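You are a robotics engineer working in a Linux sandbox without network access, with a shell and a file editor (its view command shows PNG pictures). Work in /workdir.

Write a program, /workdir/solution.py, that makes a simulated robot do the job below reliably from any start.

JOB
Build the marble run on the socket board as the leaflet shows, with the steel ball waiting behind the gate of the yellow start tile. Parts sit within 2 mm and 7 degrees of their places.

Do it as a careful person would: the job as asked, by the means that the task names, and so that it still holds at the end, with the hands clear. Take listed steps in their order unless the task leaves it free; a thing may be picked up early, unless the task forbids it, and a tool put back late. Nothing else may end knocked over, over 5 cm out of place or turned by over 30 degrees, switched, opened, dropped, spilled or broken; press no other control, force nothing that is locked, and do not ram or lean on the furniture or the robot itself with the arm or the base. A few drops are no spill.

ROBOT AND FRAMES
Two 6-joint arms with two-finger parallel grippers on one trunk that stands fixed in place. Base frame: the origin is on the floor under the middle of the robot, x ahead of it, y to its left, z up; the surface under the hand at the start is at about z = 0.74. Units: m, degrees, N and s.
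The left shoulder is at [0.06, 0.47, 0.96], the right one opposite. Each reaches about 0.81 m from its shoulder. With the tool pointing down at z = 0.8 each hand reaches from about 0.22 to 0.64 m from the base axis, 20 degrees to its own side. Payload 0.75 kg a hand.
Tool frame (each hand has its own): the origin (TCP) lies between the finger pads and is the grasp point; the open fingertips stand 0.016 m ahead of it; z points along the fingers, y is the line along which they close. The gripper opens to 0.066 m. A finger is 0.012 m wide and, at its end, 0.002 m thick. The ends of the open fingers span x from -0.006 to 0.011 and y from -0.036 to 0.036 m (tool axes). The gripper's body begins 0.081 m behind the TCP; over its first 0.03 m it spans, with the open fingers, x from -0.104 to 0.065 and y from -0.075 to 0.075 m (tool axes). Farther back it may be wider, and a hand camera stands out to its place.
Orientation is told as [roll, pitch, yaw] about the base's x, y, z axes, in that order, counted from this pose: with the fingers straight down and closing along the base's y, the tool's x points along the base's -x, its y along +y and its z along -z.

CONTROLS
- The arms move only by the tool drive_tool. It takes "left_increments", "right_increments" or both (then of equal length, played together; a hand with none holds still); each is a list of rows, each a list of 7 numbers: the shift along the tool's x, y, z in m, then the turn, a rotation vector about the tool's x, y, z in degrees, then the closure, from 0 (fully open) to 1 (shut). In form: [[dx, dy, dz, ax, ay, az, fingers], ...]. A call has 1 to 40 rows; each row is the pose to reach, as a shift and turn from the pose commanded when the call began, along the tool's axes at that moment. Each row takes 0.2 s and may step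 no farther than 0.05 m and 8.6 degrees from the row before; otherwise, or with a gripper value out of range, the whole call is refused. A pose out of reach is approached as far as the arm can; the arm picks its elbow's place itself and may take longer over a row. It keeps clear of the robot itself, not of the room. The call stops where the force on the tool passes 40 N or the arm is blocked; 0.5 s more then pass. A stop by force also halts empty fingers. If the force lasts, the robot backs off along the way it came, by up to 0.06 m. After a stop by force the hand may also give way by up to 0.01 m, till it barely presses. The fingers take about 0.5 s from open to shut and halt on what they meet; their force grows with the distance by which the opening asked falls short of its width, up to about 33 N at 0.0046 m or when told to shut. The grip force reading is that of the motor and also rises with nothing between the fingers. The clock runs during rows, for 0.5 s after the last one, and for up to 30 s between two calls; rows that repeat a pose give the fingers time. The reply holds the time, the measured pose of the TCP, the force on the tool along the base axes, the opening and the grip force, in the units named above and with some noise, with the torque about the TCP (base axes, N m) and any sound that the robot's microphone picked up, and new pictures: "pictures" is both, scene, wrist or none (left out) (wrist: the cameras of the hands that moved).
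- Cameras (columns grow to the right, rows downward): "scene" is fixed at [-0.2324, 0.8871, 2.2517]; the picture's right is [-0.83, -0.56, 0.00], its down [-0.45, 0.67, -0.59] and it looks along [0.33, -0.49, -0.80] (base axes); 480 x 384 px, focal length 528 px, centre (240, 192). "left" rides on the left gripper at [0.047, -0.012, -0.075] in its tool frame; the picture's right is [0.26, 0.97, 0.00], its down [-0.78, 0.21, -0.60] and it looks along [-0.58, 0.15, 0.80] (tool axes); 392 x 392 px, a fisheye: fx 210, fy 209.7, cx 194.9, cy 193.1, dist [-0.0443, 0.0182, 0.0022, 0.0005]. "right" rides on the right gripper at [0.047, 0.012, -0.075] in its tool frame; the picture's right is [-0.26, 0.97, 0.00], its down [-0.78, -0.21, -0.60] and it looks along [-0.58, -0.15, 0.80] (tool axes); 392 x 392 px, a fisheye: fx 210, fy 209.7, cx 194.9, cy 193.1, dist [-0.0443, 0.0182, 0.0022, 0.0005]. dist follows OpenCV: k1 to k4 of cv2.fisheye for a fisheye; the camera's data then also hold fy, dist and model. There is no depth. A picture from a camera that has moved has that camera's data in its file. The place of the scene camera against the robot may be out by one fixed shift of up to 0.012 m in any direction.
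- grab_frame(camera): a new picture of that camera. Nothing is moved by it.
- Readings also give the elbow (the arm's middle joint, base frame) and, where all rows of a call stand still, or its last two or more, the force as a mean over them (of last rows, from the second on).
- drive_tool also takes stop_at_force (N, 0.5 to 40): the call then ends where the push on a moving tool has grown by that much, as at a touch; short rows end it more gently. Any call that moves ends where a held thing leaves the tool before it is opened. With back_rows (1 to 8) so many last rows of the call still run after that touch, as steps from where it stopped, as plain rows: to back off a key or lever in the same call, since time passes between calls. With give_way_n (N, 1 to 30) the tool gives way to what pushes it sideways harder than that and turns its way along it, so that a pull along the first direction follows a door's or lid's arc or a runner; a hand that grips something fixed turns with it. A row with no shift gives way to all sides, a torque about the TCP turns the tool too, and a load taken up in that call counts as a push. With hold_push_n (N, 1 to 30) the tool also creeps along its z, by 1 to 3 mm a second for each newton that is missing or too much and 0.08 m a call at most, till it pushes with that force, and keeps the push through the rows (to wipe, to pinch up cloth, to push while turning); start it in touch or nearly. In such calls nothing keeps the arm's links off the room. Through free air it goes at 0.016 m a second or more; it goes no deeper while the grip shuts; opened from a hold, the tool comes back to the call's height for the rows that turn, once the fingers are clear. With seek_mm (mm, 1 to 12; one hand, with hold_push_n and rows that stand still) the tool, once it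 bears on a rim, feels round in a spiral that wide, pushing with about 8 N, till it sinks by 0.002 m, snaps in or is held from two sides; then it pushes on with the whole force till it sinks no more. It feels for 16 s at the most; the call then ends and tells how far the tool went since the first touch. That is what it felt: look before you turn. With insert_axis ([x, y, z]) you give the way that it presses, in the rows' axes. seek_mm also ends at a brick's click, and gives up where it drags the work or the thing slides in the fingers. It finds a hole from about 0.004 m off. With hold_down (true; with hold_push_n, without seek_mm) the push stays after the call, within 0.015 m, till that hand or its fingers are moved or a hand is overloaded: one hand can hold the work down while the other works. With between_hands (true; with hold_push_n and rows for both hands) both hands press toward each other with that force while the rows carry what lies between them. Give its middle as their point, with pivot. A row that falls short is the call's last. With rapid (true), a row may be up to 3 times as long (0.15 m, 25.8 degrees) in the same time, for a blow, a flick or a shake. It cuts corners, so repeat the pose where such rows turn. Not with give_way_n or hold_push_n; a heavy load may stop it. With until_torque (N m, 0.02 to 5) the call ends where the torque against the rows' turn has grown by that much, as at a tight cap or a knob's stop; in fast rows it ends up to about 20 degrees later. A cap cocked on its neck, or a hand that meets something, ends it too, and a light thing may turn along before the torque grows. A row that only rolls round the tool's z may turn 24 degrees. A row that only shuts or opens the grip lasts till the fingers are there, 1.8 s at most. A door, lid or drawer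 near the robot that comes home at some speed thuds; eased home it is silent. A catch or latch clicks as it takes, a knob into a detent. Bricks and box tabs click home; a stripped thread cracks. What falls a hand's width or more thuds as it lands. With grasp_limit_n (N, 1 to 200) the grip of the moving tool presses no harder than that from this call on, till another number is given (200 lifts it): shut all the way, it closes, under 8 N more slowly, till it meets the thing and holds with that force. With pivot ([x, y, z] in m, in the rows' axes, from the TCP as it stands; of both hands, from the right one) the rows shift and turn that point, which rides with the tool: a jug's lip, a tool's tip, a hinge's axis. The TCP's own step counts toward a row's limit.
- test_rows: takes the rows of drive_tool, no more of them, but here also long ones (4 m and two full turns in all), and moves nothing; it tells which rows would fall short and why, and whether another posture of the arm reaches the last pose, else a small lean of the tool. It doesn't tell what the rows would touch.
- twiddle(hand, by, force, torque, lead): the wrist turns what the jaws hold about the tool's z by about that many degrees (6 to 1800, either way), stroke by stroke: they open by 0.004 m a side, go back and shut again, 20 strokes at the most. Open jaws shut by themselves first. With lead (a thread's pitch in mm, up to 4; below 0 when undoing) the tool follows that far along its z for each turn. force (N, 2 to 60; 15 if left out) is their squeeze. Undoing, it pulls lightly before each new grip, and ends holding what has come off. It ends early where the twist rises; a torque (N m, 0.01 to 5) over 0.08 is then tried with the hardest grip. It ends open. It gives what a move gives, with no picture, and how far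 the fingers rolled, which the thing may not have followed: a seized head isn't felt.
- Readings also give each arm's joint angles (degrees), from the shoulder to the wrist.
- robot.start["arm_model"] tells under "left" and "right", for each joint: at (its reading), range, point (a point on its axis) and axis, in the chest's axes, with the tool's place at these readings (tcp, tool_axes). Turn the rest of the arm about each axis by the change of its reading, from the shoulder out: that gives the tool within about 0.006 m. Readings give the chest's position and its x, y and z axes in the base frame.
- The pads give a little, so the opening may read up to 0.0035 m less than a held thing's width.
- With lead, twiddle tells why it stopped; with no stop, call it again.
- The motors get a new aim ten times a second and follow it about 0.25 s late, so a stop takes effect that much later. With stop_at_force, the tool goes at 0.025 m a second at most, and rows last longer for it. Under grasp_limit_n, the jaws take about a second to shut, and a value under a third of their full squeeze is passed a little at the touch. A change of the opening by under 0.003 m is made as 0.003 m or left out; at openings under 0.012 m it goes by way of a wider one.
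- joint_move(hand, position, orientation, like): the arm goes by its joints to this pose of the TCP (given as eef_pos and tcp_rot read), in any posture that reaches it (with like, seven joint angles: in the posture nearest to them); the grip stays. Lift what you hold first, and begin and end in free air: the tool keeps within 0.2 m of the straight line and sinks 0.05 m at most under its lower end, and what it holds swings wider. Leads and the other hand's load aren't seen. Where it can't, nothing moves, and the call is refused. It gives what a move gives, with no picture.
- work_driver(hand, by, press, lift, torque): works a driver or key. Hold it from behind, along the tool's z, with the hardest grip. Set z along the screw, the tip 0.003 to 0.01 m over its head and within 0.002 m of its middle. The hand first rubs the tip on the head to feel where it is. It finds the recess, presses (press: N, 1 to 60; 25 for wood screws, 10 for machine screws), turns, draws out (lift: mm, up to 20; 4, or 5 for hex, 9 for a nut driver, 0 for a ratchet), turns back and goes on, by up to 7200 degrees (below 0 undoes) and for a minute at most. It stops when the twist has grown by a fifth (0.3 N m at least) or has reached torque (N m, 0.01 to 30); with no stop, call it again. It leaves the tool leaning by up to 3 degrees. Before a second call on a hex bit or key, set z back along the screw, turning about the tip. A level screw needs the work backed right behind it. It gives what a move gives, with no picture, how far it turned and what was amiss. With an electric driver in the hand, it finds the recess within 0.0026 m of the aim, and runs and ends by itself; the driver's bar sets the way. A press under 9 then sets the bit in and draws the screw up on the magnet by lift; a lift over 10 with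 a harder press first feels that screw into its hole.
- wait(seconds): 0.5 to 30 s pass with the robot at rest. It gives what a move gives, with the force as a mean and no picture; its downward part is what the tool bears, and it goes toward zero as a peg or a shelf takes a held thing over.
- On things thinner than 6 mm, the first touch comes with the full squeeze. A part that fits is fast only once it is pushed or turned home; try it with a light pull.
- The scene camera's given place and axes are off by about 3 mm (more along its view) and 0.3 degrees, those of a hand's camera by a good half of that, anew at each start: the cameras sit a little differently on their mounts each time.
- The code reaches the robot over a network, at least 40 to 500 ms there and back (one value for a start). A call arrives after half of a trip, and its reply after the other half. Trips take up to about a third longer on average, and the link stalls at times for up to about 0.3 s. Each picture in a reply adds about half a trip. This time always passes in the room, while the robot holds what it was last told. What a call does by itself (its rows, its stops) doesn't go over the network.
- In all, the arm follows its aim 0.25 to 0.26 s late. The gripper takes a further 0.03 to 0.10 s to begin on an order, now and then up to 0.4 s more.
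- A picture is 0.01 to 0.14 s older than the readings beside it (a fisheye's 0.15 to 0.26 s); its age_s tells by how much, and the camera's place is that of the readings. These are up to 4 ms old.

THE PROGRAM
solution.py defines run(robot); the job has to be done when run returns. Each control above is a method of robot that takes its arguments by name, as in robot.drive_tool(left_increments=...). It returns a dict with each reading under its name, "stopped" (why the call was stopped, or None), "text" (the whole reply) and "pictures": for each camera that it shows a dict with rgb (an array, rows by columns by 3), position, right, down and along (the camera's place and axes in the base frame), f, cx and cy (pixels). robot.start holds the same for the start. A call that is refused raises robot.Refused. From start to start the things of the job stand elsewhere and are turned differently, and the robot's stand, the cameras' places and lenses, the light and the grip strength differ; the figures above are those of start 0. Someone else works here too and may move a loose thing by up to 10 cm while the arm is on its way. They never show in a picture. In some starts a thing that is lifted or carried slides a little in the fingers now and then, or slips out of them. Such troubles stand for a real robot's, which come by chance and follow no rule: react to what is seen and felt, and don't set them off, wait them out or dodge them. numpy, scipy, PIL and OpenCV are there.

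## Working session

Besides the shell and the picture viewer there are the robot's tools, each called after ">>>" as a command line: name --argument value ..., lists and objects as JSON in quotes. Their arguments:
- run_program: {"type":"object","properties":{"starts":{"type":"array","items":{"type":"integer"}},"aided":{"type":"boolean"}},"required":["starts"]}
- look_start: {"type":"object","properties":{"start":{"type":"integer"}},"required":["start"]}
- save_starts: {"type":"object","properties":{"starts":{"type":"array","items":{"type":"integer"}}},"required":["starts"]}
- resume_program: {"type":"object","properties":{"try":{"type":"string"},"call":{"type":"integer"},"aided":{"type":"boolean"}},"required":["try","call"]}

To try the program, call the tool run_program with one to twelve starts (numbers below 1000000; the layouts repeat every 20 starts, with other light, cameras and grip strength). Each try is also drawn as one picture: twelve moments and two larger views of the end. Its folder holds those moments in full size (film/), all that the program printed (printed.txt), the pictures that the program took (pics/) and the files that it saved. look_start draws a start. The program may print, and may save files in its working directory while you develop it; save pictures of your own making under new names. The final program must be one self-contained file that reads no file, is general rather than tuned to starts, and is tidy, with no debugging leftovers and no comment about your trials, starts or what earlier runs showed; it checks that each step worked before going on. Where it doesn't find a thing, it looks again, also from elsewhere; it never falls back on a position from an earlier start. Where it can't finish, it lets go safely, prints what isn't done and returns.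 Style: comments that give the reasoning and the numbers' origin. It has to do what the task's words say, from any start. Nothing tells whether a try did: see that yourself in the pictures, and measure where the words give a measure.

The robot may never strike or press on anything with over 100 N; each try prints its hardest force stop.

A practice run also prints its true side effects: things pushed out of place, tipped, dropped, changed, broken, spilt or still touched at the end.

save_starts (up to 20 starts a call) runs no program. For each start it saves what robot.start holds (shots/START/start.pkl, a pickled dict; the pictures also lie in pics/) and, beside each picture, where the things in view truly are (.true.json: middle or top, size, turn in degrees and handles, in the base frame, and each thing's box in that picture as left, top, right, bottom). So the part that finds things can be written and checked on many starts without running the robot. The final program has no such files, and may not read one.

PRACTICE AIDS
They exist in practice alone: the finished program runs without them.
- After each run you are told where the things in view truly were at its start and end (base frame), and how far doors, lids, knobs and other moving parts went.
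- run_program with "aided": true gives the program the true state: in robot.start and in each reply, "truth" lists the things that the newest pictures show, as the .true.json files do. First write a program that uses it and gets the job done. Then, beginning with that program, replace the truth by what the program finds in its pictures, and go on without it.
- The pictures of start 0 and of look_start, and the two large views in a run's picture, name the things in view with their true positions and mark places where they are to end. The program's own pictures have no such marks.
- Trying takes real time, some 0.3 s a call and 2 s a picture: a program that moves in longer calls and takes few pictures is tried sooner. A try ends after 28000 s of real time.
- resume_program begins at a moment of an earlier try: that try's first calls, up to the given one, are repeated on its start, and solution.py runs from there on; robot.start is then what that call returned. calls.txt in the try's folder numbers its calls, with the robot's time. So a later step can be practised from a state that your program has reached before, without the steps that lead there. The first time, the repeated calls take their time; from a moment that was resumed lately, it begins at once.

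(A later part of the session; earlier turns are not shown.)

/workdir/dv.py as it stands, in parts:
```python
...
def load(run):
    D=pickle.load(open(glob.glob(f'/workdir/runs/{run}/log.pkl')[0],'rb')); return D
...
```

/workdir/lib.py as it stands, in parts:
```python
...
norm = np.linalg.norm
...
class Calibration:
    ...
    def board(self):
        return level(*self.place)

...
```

>>> run_program --starts '[280,285,287,288,289,292,295,296,297,299,281,283]'

```text
start 280: the program ran to its end; ended at 875 s after 511 calls; force stops 0; side effects: none; picture: runs/045_start280/film.png
truly, at the start (base frame, m): socket board middle [0.489, 0.025, 0.748], turned -94.0 degrees; teal riser middle [0.352, 0.409, 0.75], turned -83.0 degrees; teal riser middle [0.352, 0.321, 0.75], turned -101.0 degrees; teal riser middle [0.424, 0.409, 0.75], turned -70.0 degrees; teal riser middle [0.424, 0.321, 0.75], turned -87.0 degrees; teal riser middle [0.496, 0.409, 0.75], turned -106.0 degrees; teal riser middle [0.496, 0.321, 0.75], turned -78.0 degrees; teal riser middle [0.591, 0.423, 0.751], turned -98.0 degrees; teal riser middle [0.565, 0.341, 0.75], turned 95.0 degrees; yellow start tile middle [0.347, -0.361, 0.754], turned -13.0 degrees; white bend tile middle [0.436, -0.25, 0.751], turned 77.0 degrees; white bend tile middle [0.445, -0.357, 0.751], turned 12.0 degrees; orange catch tile middle [0.342, -0.254, 0.751], turned -123.0 degrees; short track rail middle [0.504, -0.249, 0.754], turned -88.0 degrees; long track rail middle [0.552, -0.299, 0.754], turned -88.0 degrees; short track rail middle [0.508, -0.353, 0.754], turned -88.0 degrees
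truly, at the end (base frame, m): socket board middle [0.489, 0.025, 0.748], turned -94.0 degrees; teal riser middle [0.548, 0.111, 0.76], turned -154.0 degrees; teal riser middle [0.534, -0.068, 0.76], turned -94.0 degrees; teal riser middle [0.548, 0.111, 0.77], turned 85.0 degrees; yellow start tile middle [0.449, 0.179, 0.803], turned -35.0 degrees; white bend tile middle [0.534, -0.068, 0.77], turned 26.0 degrees; white bend tile middle [0.548, 0.11, 0.79], turned 83.0 degrees; orange catch tile middle [0.426, -0.12, 0.76], turned -154.0 degrees; short track rail middle [0.481, -0.094, 0.766], turned 26.0 degrees; long track rail middle [0.54, 0.021, 0.781], turned 86.0 degrees; short track rail middle [0.499, 0.145, 0.796], turned -35.0 degrees; steel ball middle [0.442, 0.184, 0.812], turned 59.0 degrees; tile tray middle [0.44, -0.304, 0.746], turned -88.0 degrees; riser tray middle [0.46, 0.365, 0.744], turned -90.0 degrees; black plug middle [0.56, 0.838, 0.746], turned -180.0 degrees; shirt basket middle [0.715, -0.555, 0.785], turned 180.0 degrees
truly, parts that move: blue release key slides from 0 (shut) to 5 (open) mm: -0 at the start, -0 to -0 on the way, -0 at the end
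Trouble: the orange catch tile is no longer where it was seen

start 285: the program ran to its end; ended at 831 s after 551 calls; force stops 0; side effects: none; picture: runs/045_start285/film.png
truly, at the start (base frame, m): socket board middle [0.442, 0.001, 0.748], turned -101.0 degrees; teal riser middle [0.302, 0.359, 0.75], turned -83.0 degrees; teal riser middle [0.302, 0.271, 0.75], turned -101.0 degrees; teal riser middle [0.374, 0.359, 0.75], turned -70.0 degrees; teal riser middle [0.374, 0.271, 0.75], turned -87.0 degrees; teal riser middle [0.446, 0.359, 0.75], turned -106.0 degrees; teal riser middle [0.446, 0.271, 0.75], turned -78.0 degrees; teal riser middle [0.518, 0.359, 0.75], turned -95.0 degrees; teal riser middle [0.518, 0.271, 0.75], turned -66.0 degrees; yellow start tile middle [0.295, -0.386, 0.754], turned -17.0 degrees; white bend tile middle [0.392, -0.281, 0.751], turned 73.0 degrees; white bend tile middle [0.393, -0.389, 0.751], turned 8.0 degrees; orange catch tile middle [0.298, -0.278, 0.751], turned -127.0 degrees; short track rail middle [0.46, -0.285, 0.754], turned -92.0 degrees; long track rail middle [0.504, -0.338, 0.754], turned -92.0 degrees; short track rail middle [0.457, -0.389, 0.754], turned -92.0 degrees
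truly, at the end (base frame, m): socket board middle [0.442, 0.001, 0.748], turned -101.0 degrees; teal riser middle [0.421, 0.158, 0.77], turned 138.0 degrees; teal riser middle [0.421, 0.158, 0.76], turned -161.0 degrees; teal riser middle [0.476, -0.097, 0.76], turned -161.0 degrees; teal riser middle [0.511, 0.079, 0.76], turned -101.0 degrees; teal riser middle [0.511, 0.079, 0.77], turned -101.0 degrees; yellow start tile middle [0.421, 0.158, 0.803], turned -41.0 degrees; white bend tile middle [0.476, -0.097, 0.77], turned 19.0 degrees; white bend tile middle [0.511, 0.079, 0.79], turned 78.0 degrees; orange catch tile middle [0.362, -0.136, 0.76], turned -161.0 degrees; short track rail middle [0.466, 0.118, 0.796], turned 139.0 degrees; long track rail middle [0.493, -0.009, 0.781], turned 79.0 degrees; short track rail middle [0.419, -0.117, 0.766], turned 19.0 degrees; steel ball middle [0.414, 0.164, 0.812], turned 142.0 degrees; tile tray middle [0.392, -0.336, 0.746], turned -92.0 degrees; black plug middle [0.51, 0.788, 0.746], turned -180.0 degrees
Trouble: the white bend tile is no longer where it was seen

start 287: the program ran to its end; ended at 889 s after 588 calls; force stops 0; side effects: none; picture: runs/045_start287/film.png
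truly, at the start (base frame, m): socket board middle [0.505, 0.029, 0.748], turned -93.0 degrees; teal riser middle [0.352, 0.409, 0.75], turned -83.0 degrees; teal riser middle [0.352, 0.321, 0.75], turned -101.0 degrees; teal riser middle [0.424, 0.409, 0.75], turned -70.0 degrees; teal riser middle [0.424, 0.321, 0.75], turned -87.0 degrees; teal riser middle [0.496, 0.409, 0.75], turned -106.0 degrees; teal riser middle [0.496, 0.321, 0.75], turned -78.0 degrees; teal riser middle [0.561, 0.432, 0.75], turned 1.0 degrees; teal riser middle [0.568, 0.321, 0.75], turned -66.0 degrees; yellow start tile middle [0.342, -0.344, 0.754], turned -18.0 degrees; white bend tile middle [0.442, -0.242, 0.751], turned 72.0 degrees; white bend tile middle [0.44, -0.35, 0.751], turned 7.0 degrees; orange catch tile middle [0.348, -0.236, 0.751], turned -128.0 degrees; short track rail middle [0.51, -0.248, 0.754], turned -93.0 degrees; long track rail middle [0.553, -0.302, 0.754], turned -93.0 degrees; short track rail middle [0.504, -0.351, 0.754], turned -93.0 degrees
truly, at the end (base frame, m): socket board middle [0.504, 0.029, 0.748], turned -93.0 degrees; teal riser middle [0.462, 0.182, 0.77], turned -94.0 degrees; teal riser middle [0.461, 0.182, 0.76], turned 147.0 degrees; teal riser middle [0.462, 0.182, 0.79], turned -153.0 degrees; teal riser middle [0.462, 0.182, 0.78], turned -153.0 degrees; yellow start tile middle [0.462, 0.181, 0.803], turned -33.0 degrees; white bend tile middle [0.551, -0.065, 0.77], turned 27.0 degrees; white bend tile middle [0.562, 0.116, 0.79], turned 86.0 degrees; orange catch tile middle [0.444, -0.118, 0.76], turned -153.0 degrees; short track rail middle [0.498, -0.091, 0.766], turned 26.0 degrees; long track rail middle [0.556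, 0.025, 0.781], turned 87.0 degrees; short track rail middle [0.512, 0.148, 0.796], turned -33.0 degrees; tile tray middle [0.441, -0.297, 0.746], turned -93.0 degrees; riser tray middle [0.46, 0.365, 0.744], turned -90.0 degrees; black plug middle [0.56, 0.838, 0.746], turned -180.0 degrees; shirt basket middle [0.715, -0.555, 0.785], turned -180.0 degrees
Trouble: the right arm was stopped: stopped in row 17 (right hand): the held thing left the tool; the commanded pose is now the measured one
Trouble: the fingers do not get down beside the long track rail

start 288: the program ran to its end; ended at 842 s after 533 calls; force stops 0; side effects: none; picture: runs/045_start288/film.png
truly, at the start (base frame, m): socket board middle [0.512, 0.072, 0.748], turned -87.0 degrees; teal riser middle [0.352, 0.459, 0.75], turned -83.0 degrees; teal riser middle [0.352, 0.371, 0.75], turned -101.0 degrees; teal riser middle [0.425, 0.489, 0.751], turned -105.0 degrees; teal riser middle [0.424, 0.371, 0.75], turned -87.0 degrees; teal riser middle [0.496, 0.459, 0.75], turned -106.0 degrees; teal riser middle [0.496, 0.371, 0.75], turned -78.0 degrees; teal riser middle [0.581, 0.478, 0.75], turned 87.0 degrees; teal riser middle [0.583, 0.339, 0.751], turned 144.0 degrees; yellow start tile middle [0.364, -0.299, 0.754], turned -15.0 degrees; white bend tile middle [0.458, -0.191, 0.751], turned 75.0 degrees; white bend tile middle [0.462, -0.299, 0.751], turned 10.0 degrees; orange catch tile middle [0.364, -0.191, 0.751], turned -125.0 degrees; short track rail middle [0.526, -0.193, 0.754], turned -90.0 degrees; long track rail middle [0.572, -0.245, 0.754], turned -90.0 degrees; short track rail middle [0.526, -0.297, 0.754], turned -90.0 degrees
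truly, at the end (base frame, m): socket board middle [0.512, 0.072, 0.748], turned -87.0 degrees; teal riser middle [0.453, 0.219, 0.79], turned -147.0 degrees; teal riser middle [0.453, 0.22, 0.77], turned -146.0 degrees; teal riser middle [0.453, 0.219, 0.78], turned 154.0 degrees; teal riser middle [0.452, 0.22, 0.76], turned -147.0 degrees; teal riser middle [0.559, 0.165, 0.76], turned -87.0 degrees; teal riser middle [0.559, 0.165, 0.77], turned 93.0 degrees; yellow start tile middle [0.452, 0.22, 0.803], turned -27.0 degrees; white bend tile middle [0.567, -0.015, 0.77], turned 32.0 degrees; white bend tile middle [0.559, 0.165, 0.79], turned 91.0 degrees; orange catch tile middle [0.467, -0.08, 0.76], turned -145.0 degrees; short track rail middle [0.506, 0.192, 0.796], turned 154.0 degrees; long track rail middle [0.563, 0.076, 0.781], turned -87.0 degrees; short track rail middle [0.516, -0.047, 0.766], turned 32.0 degrees; tile tray middle [0.46, -0.246, 0.746], turned -90.0 degrees; riser tray middle [0.46, 0.415, 0.744], turned -90.0 degrees
Trouble: the white bend tile is no longer where it was seen

start 289: the program ran to its end; ended at 762 s after 487 calls; force stops 0; side effects: none; picture: runs/045_start289/film.png
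truly, at the start (base frame, m): socket board middle [0.455, -0.029, 0.748], turned -89.0 degrees; teal riser middle [0.302, 0.359, 0.75], turned -83.0 degrees; teal riser middle [0.302, 0.271, 0.75], turned -101.0 degrees; teal riser middle [0.374, 0.359, 0.75], turned -70.0 degrees; teal riser middle [0.374, 0.271, 0.75], turned -87.0 degrees; teal riser middle [0.446, 0.359, 0.75], turned -106.0 degrees; teal riser middle [0.446, 0.271, 0.75], turned -78.0 degrees; teal riser middle [0.531, 0.345, 0.75], turned -123.0 degrees; teal riser middle [0.525, 0.238, 0.751], turned -30.0 degrees; yellow start tile middle [0.3, -0.401, 0.754], turned -15.0 degrees; white bend tile middle [0.393, -0.293, 0.751], turned 75.0 degrees; white bend tile middle [0.398, -0.401, 0.751], turned 10.0 degrees; orange catch tile middle [0.299, -0.293, 0.751], turned -125.0 degrees; short track rail middle [0.461, -0.294, 0.754], turned -90.0 degrees; long track rail middle [0.507, -0.346, 0.754], turned -90.0 degrees; short track rail middle [0.462, -0.398, 0.754], turned -90.0 degrees
truly, at the end (base frame, m): socket board middle [0.455, -0.029, 0.748], turned -89.0 degrees; teal riser middle [0.402, 0.12, 0.76], turned -150.0 degrees; teal riser middle [0.402, 0.12, 0.77], turned -150.0 degrees; teal riser middle [0.508, -0.119, 0.76], turned -89.0 degrees; teal riser middle [0.506, 0.061, 0.76], turned -149.0 degrees; teal riser middle [0.507, 0.061, 0.77], turned -30.0 degrees; yellow start tile middle [0.402, 0.119, 0.803], turned -30.0 degrees; white bend tile middle [0.509, -0.119, 0.77], turned 31.0 degrees; white bend tile middle [0.506, 0.06, 0.79], turned 92.0 degrees; orange catch tile middle [0.405, -0.18, 0.76], turned -149.0 degrees; short track rail middle [0.454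, 0.089, 0.796], turned 150.0 degrees; long track rail middle [0.508, -0.029, 0.781], turned 90.0 degrees; short track rail middle [0.457, -0.15, 0.766], turned -150.0 degrees; steel ball middle [0.394, 0.124, 0.812], turned 53.0 degrees; tile tray middle [0.394, -0.347, 0.746], turned -90.0 degrees; riser tray middle [0.41, 0.315, 0.744], turned -90.0 degrees

start 292: the program ran to its end; ended at 652 s after 447 calls; force stops 0; side effects: none; picture: runs/045_start292/film.png
truly, at the start (base frame, m): socket board middle [0.447, 0.058, 0.748], turned -86.0 degrees; teal riser middle [0.302, 0.409, 0.75], turned -83.0 degrees; teal riser middle [0.302, 0.321, 0.75], turned -101.0 degrees; teal riser middle [0.374, 0.409, 0.75], turned -70.0 degrees; teal riser middle [0.374, 0.321, 0.75], turned -87.0 degrees; teal riser middle [0.446, 0.409, 0.75], turned -106.0 degrees; teal riser middle [0.446, 0.321, 0.75], turned -78.0 degrees; teal riser middle [0.518, 0.409, 0.75], turned -95.0 degrees; teal riser middle [0.518, 0.321, 0.75], turned -66.0 degrees; yellow start tile middle [0.293, -0.362, 0.754], turned -11.0 degrees; white bend tile middle [0.379, -0.247, 0.751], turned 79.0 degrees; white bend tile middle [0.391, -0.355, 0.751], turned 14.0 degrees; orange catch tile middle [0.285, -0.254, 0.751], turned -121.0 degrees; short track rail middle [0.447, -0.244, 0.754], turned -86.0 degrees; long track rail middle [0.497, -0.293, 0.754], turned -86.0 degrees; short track rail middle [0.455, -0.348, 0.754], turned -86.0 degrees
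truly, at the end (base frame, m): socket board middle [0.447, 0.058, 0.748], turned -86.0 degrees; teal riser middle [0.383, 0.204, 0.79], turned -86.0 degrees; teal riser middle [0.383, 0.204, 0.78], turned 154.0 degrees; teal riser middle [0.384, 0.204, 0.76], turned -146.0 degrees; teal riser middle [0.492, 0.152, 0.76], turned -146.0 degrees; teal riser middle [0.491, 0.152, 0.77], turned -146.0 degrees; teal riser middle [0.384, 0.204, 0.77], turned -146.0 degrees; yellow start tile middle [0.383, 0.204, 0.803], turned -26.0 degrees; white bend tile middle [0.505, -0.028, 0.77], turned 34.0 degrees; white bend tile middle [0.492, 0.153, 0.79], turned 94.0 degrees; orange catch tile middle [0.406, -0.095, 0.76], turned -145.0 degrees; short track rail middle [0.438, 0.178, 0.796], turned 155.0 degrees; long track rail middle [0.498, 0.062, 0.781], turned 94.0 degrees; short track rail middle [0.456, -0.061, 0.766], turned 34.0 degrees; steel ball middle [0.375, 0.208, 0.812], turned 76.0 degrees; tile tray middle [0.385, -0.301, 0.746], turned -86.0 degrees

start 295: the program ran to its end; ended at 647 s after 444 calls; force stops 0; side effects: none; picture: runs/045_start295/film.png
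truly, at the start (base frame, m): socket board middle [0.439, 0.013, 0.748], turned -89.0 degrees; teal riser middle [0.302, 0.359, 0.75], turned -83.0 degrees; teal riser middle [0.302, 0.271, 0.75], turned -101.0 degrees; teal riser middle [0.374, 0.359, 0.75], turned -70.0 degrees; teal riser middle [0.374, 0.271, 0.75], turned -87.0 degrees; teal riser middle [0.446, 0.359, 0.75], turned -106.0 degrees; teal riser middle [0.446, 0.271, 0.75], turned -78.0 degrees; teal riser middle [0.514, 0.392, 0.751], turned 93.0 degrees; teal riser middle [0.536, 0.268, 0.751], turned -111.0 degrees; yellow start tile middle [0.304, -0.388, 0.754], turned -16.0 degrees; white bend tile middle [0.401, -0.282, 0.751], turned 74.0 degrees; white bend tile middle [0.405, -0.407, 0.751], turned 76.0 degrees; orange catch tile middle [0.307, -0.28, 0.751], turned -126.0 degrees; short track rail middle [0.468, -0.286, 0.754], turned -91.0 degrees; long track rail middle [0.513, -0.339, 0.754], turned -91.0 degrees; short track rail middle [0.466, -0.39, 0.754], turned -91.0 degrees
truly, at the end (base frame, m): socket board middle [0.439, 0.013, 0.748], turned -89.0 degrees; teal riser middle [0.385, 0.162, 0.76], turned -149.0 degrees; teal riser middle [0.49, 0.103, 0.76], turned 151.0 degrees; teal riser middle [0.49, 0.104, 0.77], turned -89.0 degrees; teal riser middle [0.385, 0.162, 0.77], turned 90.0 degrees; yellow start tile middle [0.385, 0.162, 0.803], turned -28.0 degrees; white bend tile middle [0.492, -0.076, 0.77], turned 31.0 degrees; white bend tile middle [0.489, 0.104, 0.79], turned 92.0 degrees; orange catch tile middle [0.388, -0.138, 0.76], turned -149.0 degrees; short track rail middle [0.441, -0.107, 0.766], turned 31.0 degrees; long track rail middle [0.491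, 0.013, 0.781], turned 90.0 degrees; short track rail middle [0.438, 0.132, 0.796], turned 150.0 degrees; steel ball middle [0.377, 0.167, 0.812], turned -140.0 degrees; tile tray middle [0.401, -0.337, 0.746], turned -91.0 degrees; riser tray middle [0.41, 0.316, 0.744], turned -90.0 degrees; shirt basket middle [0.665, -0.605, 0.785], turned 180.0 degrees

start 296: the program ran to its end; ended at 789 s after 508 calls; force stops 0; side effects: none; picture: runs/045_start296/film.png
truly, at the start (base frame, m): socket board middle [0.473, 0.104, 0.748], turned -89.0 degrees; teal riser middle [0.302, 0.459, 0.75], turned -83.0 degrees; teal riser middle [0.302, 0.371, 0.75], turned -101.0 degrees; teal riser middle [0.374, 0.459, 0.75], turned -70.0 degrees; teal riser middle [0.374, 0.371, 0.75], turned -87.0 degrees; teal riser middle [0.446, 0.459, 0.75], turned -106.0 degrees; teal riser middle [0.446, 0.371, 0.75], turned -78.0 degrees; teal riser middle [0.518, 0.459, 0.75], turned -95.0 degrees; teal riser middle [0.518, 0.371, 0.75], turned -66.0 degrees; yellow start tile middle [0.292, -0.303, 0.754], turned -10.0 degrees; white bend tile middle [0.376, -0.187, 0.751], turned 80.0 degrees; white bend tile middle [0.396, -0.315, 0.751], turned 73.0 degrees; orange catch tile middle [0.282, -0.196, 0.751], turned -120.0 degrees; short track rail middle [0.444, -0.183, 0.754], turned -85.0 degrees; long track rail middle [0.494, -0.23, 0.754], turned -85.0 degrees; short track rail middle [0.453, -0.286, 0.754], turned -85.0 degrees
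truly, at the end (base frame, m): socket board middle [0.473, 0.104, 0.748], turned -89.0 degrees; teal riser middle [0.419, 0.253, 0.79], turned -149.0 degrees; teal riser middle [0.419, 0.253, 0.78], turned 151.0 degrees; teal riser middle [0.418, 0.253, 0.76], turned -89.0 degrees; teal riser middle [0.523, 0.195, 0.77], turned -89.0 degrees; teal riser middle [0.523, 0.195, 0.76], turned 151.0 degrees; teal riser middle [0.419, 0.253, 0.77], turned 151.0 degrees; yellow start tile middle [0.419, 0.253, 0.803], turned -29.0 degrees; white bend tile middle [0.523, 0.195, 0.79], turned 90.0 degrees; white bend tile middle [0.526, 0.015, 0.77], turned 31.0 degrees; orange catch tile middle [0.424, -0.047, 0.76], turned -148.0 degrees; short track rail middle [0.471, 0.225, 0.796], turned -29.0 degrees; long track rail middle [0.524, 0.106, 0.781], turned -89.0 degrees; short track rail middle [0.475, -0.015, 0.766], turned 31.0 degrees; steel ball middle [0.411, 0.258, 0.812], turned 40.0 degrees; tile tray middle [0.383, -0.24, 0.746], turned -85.0 degrees

start 297: the program ran to its end; ended at 839 s after 530 calls; force stops 0; side effects: none; picture: runs/045_start297/film.png
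truly, at the start (base frame, m): socket board middle [0.493, -0.013, 0.748], turned -104.0 degrees; teal riser middle [0.354, 0.339, 0.75], turned -111.0 degrees; teal riser middle [0.352, 0.271, 0.75], turned -101.0 degrees; teal riser middle [0.424, 0.359, 0.75], turned -70.0 degrees; teal riser middle [0.424, 0.271, 0.75], turned -87.0 degrees; teal riser middle [0.496, 0.359, 0.75], turned -106.0 degrees; teal riser middle [0.496, 0.271, 0.75], turned -78.0 degrees; teal riser middle [0.568, 0.359, 0.75], turned -95.0 degrees; teal riser middle [0.57, 0.294, 0.75], turned -81.0 degrees; yellow start tile middle [0.364, -0.399, 0.754], turned -15.0 degrees; white bend tile middle [0.458, -0.291, 0.751], turned 75.0 degrees; white bend tile middle [0.454, -0.414, 0.751], turned -170.0 degrees; orange catch tile middle [0.364, -0.291, 0.751], turned -125.0 degrees; short track rail middle [0.526, -0.293, 0.754], turned -90.0 degrees; long track rail middle [0.572, -0.345, 0.754], turned -90.0 degrees; short track rail middle [0.526, -0.397, 0.754], turned -90.0 degrees
truly, at the end (base frame, m): socket board middle [0.493, -0.013, 0.748], turned -104.0 degrees; teal riser middle [0.478, 0.145, 0.76], turned 136.0 degrees; teal riser middle [0.564, 0.062, 0.76], turned -164.0 degrees; teal riser middle [0.478, 0.145, 0.77], turned -164.0 degrees; teal riser middle [0.477, 0.145, 0.78], turned -164.0 degrees; teal riser middle [0.564, 0.062, 0.77], turned -104.0 degrees; yellow start tile middle [0.478, 0.145, 0.803], turned -44.0 degrees; white bend tile middle [0.522, -0.113, 0.77], turned 17.0 degrees; white bend tile middle [0.565, 0.062, 0.79], turned 75.0 degrees; orange catch tile middle [0.407, -0.147, 0.76], turned -164.0 degrees; short track rail middle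 [0.465, -0.13, 0.766], turned 16.0 degrees; long track rail middle [0.543, -0.024, 0.781], turned 77.0 degrees; short track rail middle [0.521, 0.104, 0.796], turned -43.0 degrees; steel ball middle [0.471, 0.151, 0.812], turned 40.0 degrees; tile tray middle [0.46, -0.345, 0.746], turned -90.0 degrees; riser tray middle [0.46, 0.315, 0.744], turned -90.0 degrees
Trouble: the teal riser is no longer where it was seen

start 299: the program ran to its end; ended at 851 s after 511 calls; force stops 0; side effects: none; picture: runs/045_start299/film.png
truly, at the start (base frame, m): socket board middle [0.461, 0.024, 0.748], turned -92.0 degrees; teal riser middle [0.302, 0.409, 0.75], turned -83.0 degrees; teal riser middle [0.302, 0.321, 0.75], turned -101.0 degrees; teal riser middle [0.374, 0.409, 0.75], turned -70.0 degrees; teal riser middle [0.374, 0.321, 0.75], turned -87.0 degrees; teal riser middle [0.446, 0.409, 0.75], turned -106.0 degrees; teal riser middle [0.446, 0.321, 0.75], turned -78.0 degrees; teal riser middle [0.518, 0.409, 0.75], turned -95.0 degrees; teal riser middle [0.539, 0.297, 0.751], turned 122.0 degrees; yellow start tile middle [0.312, -0.35, 0.754], turned -16.0 degrees; white bend tile middle [0.408, -0.244, 0.751], turned 74.0 degrees; white bend tile middle [0.41, -0.352, 0.751], turned 9.0 degrees; orange catch tile middle [0.314, -0.242, 0.751], turned -126.0 degrees; short track rail middle [0.476, -0.247, 0.754], turned -91.0 degrees; long track rail middle [0.521, -0.299, 0.754], turned -91.0 degrees; short track rail middle [0.474, -0.351, 0.754], turned -91.0 degrees
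truly, at the end (base frame, m): socket board middle [0.461, 0.024, 0.748], turned -92.0 degrees; teal riser middle [0.413, 0.175, 0.79], turned -151.0 degrees; teal riser middle [0.413, 0.175, 0.78], turned 149.0 degrees; teal riser middle [0.414, 0.175, 0.77], turned -91.0 degrees; teal riser middle [0.516, 0.112, 0.76], turned -152.0 degrees; teal riser middle [0.414, 0.175, 0.76], turned -152.0 degrees; yellow start tile middle [0.413, 0.175, 0.803], turned -32.0 degrees; white bend tile middle [0.51, -0.068, 0.77], turned 30.0 degrees; white bend tile middle [0.516, 0.111, 0.79], turned 88.0 degrees; orange catch tile middle [0.404, -0.125, 0.76], turned -151.0 degrees; short track rail middle [0.465, 0.143, 0.796], turned -32.0 degrees; long track rail middle [0.513, 0.022, 0.781], turned 88.0 degrees; short track rail middle [0.459, -0.096, 0.767], turned 27.0 degrees; tile tray middle [0.409, -0.299, 0.746], turned -91.0 degrees; riser tray middle [0.41, 0.365, 0.744], turned -90.0 degrees; shirt basket middle [0.665, -0.555, 0.785], turned 180.0 degrees
truly, parts that move: blue release key slides from 0 (shut) to 5 (open) mm: -0 at the start, -0 to -0 on the way, -0 at the end

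start 281: the program ran to its end; ended at 804 s after 493 calls; force stops 0; side effects: none; picture: runs/045_start281/film.png
truly, at the start (base frame, m): socket board middle [0.541, -0.012, 0.748], turned -91.0 degrees; teal riser middle [0.402, 0.359, 0.75], turned -83.0 degrees; teal riser middle [0.402, 0.271, 0.75], turned -101.0 degrees; teal riser middle [0.474, 0.359, 0.75], turned -70.0 degrees; teal riser middle [0.474, 0.271, 0.75], turned -87.0 degrees; teal riser middle [0.546, 0.359, 0.75], turned -106.0 degrees; teal riser middle [0.543, 0.243, 0.751], turned -103.0 degrees; teal riser middle [0.641, 0.386, 0.752], turned -174.0 degrees; teal riser middle [0.618, 0.243, 0.751], turned 11.0 degrees; yellow start tile middle [0.398, -0.389, 0.754], turned -13.0 degrees; white bend tile middle [0.489, -0.278, 0.751], turned 77.0 degrees; white bend tile middle [0.496, -0.386, 0.751], turned 12.0 degrees; orange catch tile middle [0.395, -0.281, 0.751], turned -123.0 degrees; short track rail middle [0.557, -0.278, 0.754], turned -88.0 degrees; long track rail middle [0.605, -0.329, 0.754], turned -88.0 degrees; short track rail middle [0.56, -0.382, 0.754], turned -88.0 degrees
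truly, at the end (base frame, m): socket board middle [0.541, -0.012, 0.748], turned -91.0 degrees; teal riser middle [0.594, 0.077, 0.77], turned -89.0 degrees; teal riser middle [0.594, 0.077, 0.76], turned -150.0 degrees; yellow start tile middle [0.491, 0.139, 0.803], turned -31.0 degrees; white bend tile middle [0.592, -0.103, 0.77], turned 29.0 degrees; white bend tile middle [0.594, 0.077, 0.79], turned 93.0 degrees; orange catch tile middle [0.487, -0.161, 0.76], turned -151.0 degrees; short track rail middle [0.54, -0.132, 0.766], turned -151.0 degrees; long track rail middle [0.594, -0.013, 0.781], turned -92.0 degrees; short track rail middle [0.542, 0.107, 0.796], turned 148.0 degrees; steel ball middle [0.483, 0.143, 0.812], turned 127.0 degrees; tile tray middle [0.494, -0.332, 0.746], turned -88.0 degrees; riser tray middle [0.51, 0.315, 0.744], turned -90.0 degrees; black plug middle [0.61, 0.788, 0.746], turned -180.0 degrees
truly, parts that move: blue release key slides from 0 (shut) to 5 (open) mm: -0 at the start, -0 to -0 on the way, -0 at the end
Trouble: the teal riser is no longer where it was seen

start 283: the program ran to its end; ended at 893 s after 526 calls; force stops 0; side effects: none; picture: runs/045_start283/film.png
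truly, at the start (base frame, m): socket board middle [0.557, 0.11, 0.748], turned -95.0 degrees; teal riser middle [0.404, 0.477, 0.75], turned 74.0 degrees; teal riser middle [0.401, 0.343, 0.751], turned -150.0 degrees; teal riser middle [0.474, 0.487, 0.751], turned -170.0 degrees; teal riser middle [0.473, 0.353, 0.75], turned -108.0 degrees; teal riser middle [0.546, 0.459, 0.75], turned -106.0 degrees; teal riser middle [0.546, 0.371, 0.75], turned -78.0 degrees; teal riser middle [0.618, 0.459, 0.75], turned -95.0 degrees; teal riser middle [0.618, 0.371, 0.75], turned -66.0 degrees; yellow start tile middle [0.391, -0.297, 0.754], turned -14.0 degrees; white bend tile middle [0.482, -0.187, 0.751], turned 76.0 degrees; white bend tile middle [0.489, -0.295, 0.751], turned 11.0 degrees; orange catch tile middle [0.388, -0.189, 0.751], turned -124.0 degrees; short track rail middle [0.55, -0.187, 0.754], turned -89.0 degrees; long track rail middle [0.598, -0.238, 0.754], turned -89.0 degrees; short track rail middle [0.553, -0.291, 0.754], turned -89.0 degrees
truly, at the end (base frame, m): socket board middle [0.557, 0.11, 0.748], turned -95.0 degrees; teal riser middle [0.518, 0.264, 0.78], turned -34.0 degrees; teal riser middle [0.6, 0.016, 0.76], turned 145.0 degrees; teal riser middle [0.519, 0.264, 0.79], turned 86.0 degrees; teal riser middle [0.518, 0.264, 0.76], turned 145.0 degrees; teal riser middle [0.616, 0.195, 0.76], turned -95.0 degrees; teal riser middle [0.518, 0.264, 0.77], turned -95.0 degrees; yellow start tile middle [0.519, 0.265, 0.803], turned -34.0 degrees; white bend tile middle [0.616, 0.195, 0.79], turned 85.0 degrees; white bend tile middle [0.6, 0.016, 0.77], turned 26.0 degrees; orange catch tile middle [0.492, -0.035, 0.76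], turned -155.0 degrees; short track rail middle [0.568, 0.23, 0.796], turned 144.0 degrees; long track rail middle [0.608, 0.106, 0.781], turned -95.0 degrees; short track rail middle [0.546, -0.009, 0.766], turned 25.0 degrees; tile tray middle [0.485, -0.241, 0.746], turned -89.0 degrees; riser tray middle [0.51, 0.415, 0.744], turned -90.0 degrees
truly, parts that move: blue release key slides from 0 (shut) to 5 (open) mm: -0 at the start, -0 to -0 on the way, -0 at the end
Trouble: the yellow start tile is no longer where it was seen
```

```bash
cd /workdir && cmp solution.py old/final_045.py && echo same && ls runs | tail -14 && ls runs/045_start287 runs/045_start287/film && ls runs/045_start287/pics | tail -8 && ls runs/045_start287/pics | wc -l && tail -5 runs/045_start287/calls.txt && cat t44.py && for r in runs/045_*; do echo $r; cat $r/printed.txt; done
```

```text
same
044_start262
044_start274
045_start280
045_start281
045_start283
045_start285
045_start287
045_start288
045_start289
045_start292
045_start295
045_start296
045_start297
045_start299
runs/045_start287:
calls.txt
film
film.png
pics
printed.txt
solution.py

runs/045_start287/film:
00_0s.png
01_39s.png
02_80s.png
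03_115s.png
04_162s.png
05_224s.png
06_278s.png
07_388s.png
08_542s.png
09_670s.png
10_784s.png
11_889s.png
626_left.json
626_left.png
628_left.json
628_left.png
634_right.json
634_right.png
639_left.json
639_left.png
314
584 882.7 s grab_frame
585 884.2 s drive_tool
586 885.9 s drive_tool
587 888.1 s joint_move
588 889.2 s wait
# last ball check of each run
from ev import *
ims=[]
for r in sorted(sum([glob.glob(f'runs/{p}*') for p in sys.argv[1].split(',')],[])):
    D=load(r[5:]); L=[e for e in D['ev'] if e['what']=='locate' and e['kind']=='steel ball' and e['phase']=='check']
    if not L: continue
    s=mk(D['shots'][L[-1]['shot']]); c=s.pixels(L[-1]['fit'][0][:3,3][None])[0]; x,y=np.clip(c,70,322).astype(int)
    im=np.ascontiguousarray(draw(s,[],2)[2*y-110:2*y+110,2*x-110:2*x+110]); cv2.putText(im,r.split('start')[1],(3,16),0,0.6,(255,0,0),2); ims.append(im)
mont(ims,7,'v/a.png')
runs/045_start280
Trouble: the orange catch tile is no longer where it was seen
runs/045_start281
Trouble: the teal riser is no longer where it was seen
runs/045_start283
Trouble: the yellow start tile is no longer where it was seen
runs/045_start285
Trouble: the white bend tile is no longer where it was seen
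runs/045_start287
Trouble: the right arm was stopped: stopped in row 17 (right hand): the held thing left the tool; the commanded pose is now the measured one
Trouble: the fingers do not get down beside the long track rail
runs/045_start288
Trouble: the white bend tile is no longer where it was seen
runs/045_start289
runs/045_start292
runs/045_start295
runs/045_start296
runs/045_start297
Trouble: the teal riser is no longer where it was seen
runs/045_start299
```

```bash
cd /workdir && export OMP_NUM_THREADS=1 OPENBLAS_NUM_THREADS=1 && cat > fin.py <<'E'
# measure pasted end states (mm, degrees): board, start, bend a, bend b, catch, rails, [ball]
import numpy as np, sys, glob, json, cv2
R=52*0.99926
def rot(a): a=np.radians(a); return np.array([[np.cos(a),-np.sin(a)],[np.sin(a),np.cos(a)]])
def wrap(a,p): return (a+p/2)%p-p/2
NOM=[('S',-150,-R,803,60,360),('B',-90,R,790,180,360),('B',90,R,770,120,360),('C',150,-R,760,-60,360),
     ('r',-120,0,796,60,180),('R',0,R,781,0,180),('r',120,0,766,-60,180)]
def measure(name,board,items):
    # board yaw is rounded to 1 degree (1.4 mm at the corners): refine within the rounding from the parts
    best=None
    for dy in np.linspace(-.5,.5,21):
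      for ox in(-.5,-.25,0,.25,.5):
        for oy in(-.5,-.25,0,.25,.5):
            yaw=board[2]+dy; out=[]
            for k,x,y,z,a,p in NOM:
                w=np.array(board[:2])+(ox,oy)+rot(yaw)@(x,y)
                it=min([i for i in items if i[0]==k],key=lambda i:np.hypot(*(np.array(i[1:3])-w)))
                out.append((k,np.linalg.norm([*(np.array(it[1:3])-w),it[3]-z]),wrap(it[4]-yaw-a,p)))
            c=sum(o[1]**2 for o in out)
            if best is None or c<best[0]: best=(c,out)
    print(name,' '.join('%s %.1f/%+.0f'%o for o in best[1]),'| worst %.1f mm %.0f deg'%(max(o[1] for o in best[1]),max(abs(o[2]) for o in best[1])),end='')
    b=[i for i in items if i[0]=='b']; s=[i for i in items if i[0]=='S'][0]
    print(' ball',np.round(rot(-s[4])@(np.array(b[0][1:3])-s[1:3]),1),b[0][3]) if b else print(' ball not listed')
def ballpics(batch,starts,out):
    ims=[]
    for n,(x,y) in starts.items():
        files=sorted(glob.glob(f'runs/{batch}_start{n}/pics/*.json'),key=lambda f:int(f.split('/')[-1].split('_')[0]))[-3:]
        for f in files[-1:]:
            d=json.load(open(f)); im=cv2.imread(f[:-4]+'png'); v=np.array([x/1e3,y/1e3,.81])-d['position']
            c=np.array([v@d['right'],v@d['down'],v@d['along']]); r=np.hypot(*c[:2]); px=c[:2]/r*np.arctan2(r,c[2])*d['f']+(d['cx'],d['cy'])
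            u,w=np.clip(px,75,317).astype(int); crop=cv2.resize(im[w-75:w+75,u-75:u+75],None,fx=2.4,fy=2.4,interpolation=cv2.INTER_CUBIC)
            cv2.putText(crop,str(n),(3,18),0,0.7,(0,0,255),2); ims.append(crop)
    while len(ims)%4: ims.append(0*ims[0])
    cv2.imwrite(out,np.vstack([np.hstack(ims[k:k+4]) for k in range(0,len(ims),4)]))
def parse(text):
    S={}
    for l in text.strip().split('\n'):
        n,b,*rest=l.split(';'); items=[(t.split()[0],*map(float,t.split()[1:])) for t in rest]
        measure(n,list(map(float,b.split())),items); S[int(n)]=[i for i in items if i[0]=='S'][0][1:3]
    return S
E
python3 - <<'E'
from fin import *
S=parse('''
280;489 25 -94;S 449 179 803 -35;B 534 -68 770 26;B 548 110 790 83;C 426 -120 760 -154;r 481 -94 766 26;R 540 21 781 86;r 499 145 796 -35;b 442 184 812
285;442 1 -101;S 421 158 803 -41;B 476 -97 770 19;B 511 79 790 78;C 362 -136 760 -161;r 466 118 796 139;R 493 -9 781 79;r 419 -117 766 19;b 414 164 812
287;504 29 -93;S 462 181 803 -33;B 551 -65 770 27;B 562 116 790 86;C 444 -118 760 -153;r 498 -91 766 26;R 556 25 781 87;r 512 148 796 -33
288;512 72 -87;S 452 220 803 -27;B 567 -15 770 32;B 559 165 790 91;C 467 -80 760 -145;r 506 192 796 154;R 563 76 781 -87;r 516 -47 766 32
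289;455 -29 -89;S 402 119 803 -30;B 509 -119 770 31;B 506 60 790 92;C 405 -180 760 -149;r 454 89 796 150;R 508 -29 781 90;r 457 -150 766 -150;b 394 124 812
292;447 58 -86;S 383 204 803 -26;B 505 -28 770 34;B 492 153 790 94;C 406 -95 760 -145;r 438 178 796 155;R 498 62 781 94;r 456 -61 766 34;b 375 208 812
295;439 13 -89;S 385 162 803 -28;B 492 -76 770 31;B 489 104 790 92;C 388 -138 760 -149;r 441 -107 766 31;R 491 13 781 90;r 438 132 796 150;b 377 167 812
296;473 104 -89;S 419 253 803 -29;B 523 195 790 90;B 526 15 770 31;C 424 -47 760 -148;r 471 225 796 -29;R 524 106 781 -89;r 475 -15 766 31;b 411 258 812
297;493 -13 -104;S 478 145 803 -44;B 522 -113 770 17;B 565 62 790 75;C 407 -147 760 -164;r 465 -130 766 16;R 543 -24 781 77;r 521 104 796 -43;b 471 151 812
299;461 24 -92;S 413 175 803 -32;B 510 -68 770 30;B 516 111 790 88;C 404 -125 760 -151;r 465 143 796 -32;R 513 22 781 88;r 459 -96 767 27
281;541 -12 -91;S 491 139 803 -31;B 592 -103 770 29;B 594 77 790 93;C 487 -161 760 -151;r 540 -132 766 -151;R 594 -13 781 -92;r 542 107 796 148;b 483 143 812
283;557 110 -95;S 519 265 803 -34;B 616 195 790 85;B 600 16 770 26;C 492 -35 760 -155;r 568 230 796 144;R 608 106 781 -95;r 546 -9 766 25
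''')
print(S)
E
ls runs/045_start287/pics | sort -n | tail -24 | grep png | tr '\n' ' '; cat runs/045_start287/pics/$(ls runs/045_start287/pics | sort -n | grep json | tail -1)
```

```text
280 S 0.2/-1 B 0.9/-3 B 0.5/+0 C 0.3/+0 r 0.5/-1 R 1.1/+0 r 1.1/+0 | worst 1.1 mm 3 deg ball [-8.6  0.1] 812.0
285 S 0.3/+0 B 0.1/-1 B 0.5/+0 C 0.2/+0 r 0.7/+0 R 0.5/+0 r 0.3/+0 | worst 0.7 mm 1 deg ball [-9.2 -0.1] 812.0
287 S 0.6/+0 B 0.8/-1 B 0.6/+0 C 0.3/+0 r 0.5/+0 R 0.6/+0 r 0.7/-1 | worst 0.8 mm 1 deg ball not listed
288 S 0.5/+0 B 0.2/-2 B 0.6/-1 C 0.4/+2 r 0.4/+1 R 1.1/+0 r 1.2/-1 | worst 1.2 mm 2 deg ball not listed
289 S 0.9/-1 B 1.2/+1 B 0.5/+0 C 0.3/+0 r 1.5/-1 R 0.5/-1 r 0.5/-1 | worst 1.5 mm 1 deg ball [-9.4  0.3] 812.0
292 S 0.5/-0 B 1.0/-0 B 0.7/-0 C 0.1/+1 r 0.5/+1 R 0.5/-0 r 0.5/-0 | worst 1.0 mm 1 deg ball [-8.9  0.1] 812.0
295 S 0.1/+1 B 0.9/+1 B 0.6/+0 C 0.6/+0 r 1.0/-1 R 0.5/-1 r 0.8/+0 | worst 1.0 mm 1 deg ball [-9.4  0.7] 812.0
296 S 1.0/+0 B 0.4/-1 B 0.5/+0 C 0.9/+1 r 0.6/+0 R 0.9/+0 r 0.5/+0 | worst 1.0 mm 1 deg ball [-9.4  0.5] 812.0
297 S 0.2/-0 B 0.4/-1 B 0.5/+1 C 0.5/-0 r 0.4/+1 R 1.3/+1 r 0.4/-0 | worst 1.3 mm 1 deg ball [-9.2 -0.5] 812.0
299 S 0.8/-0 B 0.9/-0 B 0.5/+2 C 0.9/+1 r 0.5/-0 R 0.2/-0 r 1.7/-1 | worst 1.7 mm 2 deg ball not listed
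281 S 0.6/-0 B 0.3/+4 B 0.2/-0 C 0.8/-0 r 1.0/-1 R 0.8/-1 r 0.3/-0 | worst 1.0 mm 4 deg ball [-8.9 -0.7] 812.0
283 S 0.6/+1 B 0.8/+0 B 0.4/+1 C 1.0/+0 r 0.4/-1 R 0.5/+0 r 0.1/+0 | worst 1.0 mm 1 deg ball not listed
{280: (449.0, 179.0), 285: (421.0, 158.0), 287: (462.0, 181.0), 288: (452.0, 220.0), 289: (402.0, 119.0), 292: (383.0, 204.0), 295: (385.0, 162.0), 296: (419.0, 253.0), 297: (478.0, 145.0), 299: (413.0, 175.0), 281: (491.0, 139.0), 283: (519.0, 265.0)}
585_left.png 589_left.png 592_left.png 597_right.png 602_left.png 608_right.png 613_left.png 624_left.png 626_left.png 628_left.png 634_right.png 639_left.png {"position": [0.5616, 0.0689, 0.911], "right": [-0.9782, -0.1954, 0.0703], "down": [-0.1969, 0.9803, -0.0145], "along": [-0.066, -0.0281, -0.9974], "f": 210.0, "cx": 194.9, "cy": 193.1, "fy": 209.7, "dist": [-0.0443, 0.0182, 0.0022, 0.0005], "model": "fisheye", "age_s": 0.205}
```

```bash
cd /workdir && export OMP_NUM_THREADS=1 OPENBLAS_NUM_THREADS=1 && cat >> fin.py <<'E'
def closeups(batch,targets,out,last=8,half=60,per=1,zoom=3,cols=4):
    """Of each try's last pictures, those that have a point nearest and most central."""
    ims=[]
    for n,p in targets.items():
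        files=sorted(glob.glob(f'runs/{batch}_start{n}/pics/*.json'),key=lambda f:int(f.split('/')[-1].split('_')[0]))[-last:]
        cand=[]
        for f in files:
            d=json.load(open(f)); v=np.array(p)/1e3-d['position']
            c=np.array([v@d['right'],v@d['down'],v@d['along']]); r=np.hypot(*c[:2]); px=c[:2]/r*np.arctan2(r,c[2])*d['f']+(d['cx'],d['cy'])
            cand.append((np.linalg.norm(v)+np.linalg.norm(px-(196,170))/600,f,px))
        for _,f,px in sorted(cand,key=lambda c:c[0])[:per]:
            im=cv2.imread(f[:-4]+'png'); u,w=np.clip(px,half,392-half).astype(int)
            crop=cv2.resize(im[w-half:w+half,u-half:u+half],None,fx=zoom,fy=zoom,interpolation=cv2.INTER_CUBIC)
            cv2.putText(crop,'%s %s'%(n,f.split('/')[-1][:-5]),(3,18),0,0.6,(0,0,255),2); ims.append(crop)
    while len(ims)%cols: ims.append(0*ims[0])
    cv2.imwrite(out,np.vstack([np.hstack(ims[k:k+cols]) for k in range(0,len(ims),cols)]))
E
python3 - <<'E'
from fin import *
S={280: (449.0, 179.0), 285: (421.0, 158.0), 287: (462.0, 181.0), 288: (452.0, 220.0), 289: (402.0, 119.0), 292: (383.0, 204.0), 295: (385.0, 162.0), 296: (419.0, 253.0), 297: (478.0, 145.0), 299: (413.0, 175.0), 281: (491.0, 139.0), 283: (519.0, 265.0)}
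closeups('045',{n:(*p,810) for n,p in S.items()},'v/a.png',last=4)
closeups('045',{299:(459,-96,767)},'v/b.png',last=30,per=4,half=80,zoom=2.5)
E
```

```text
(no output)
```

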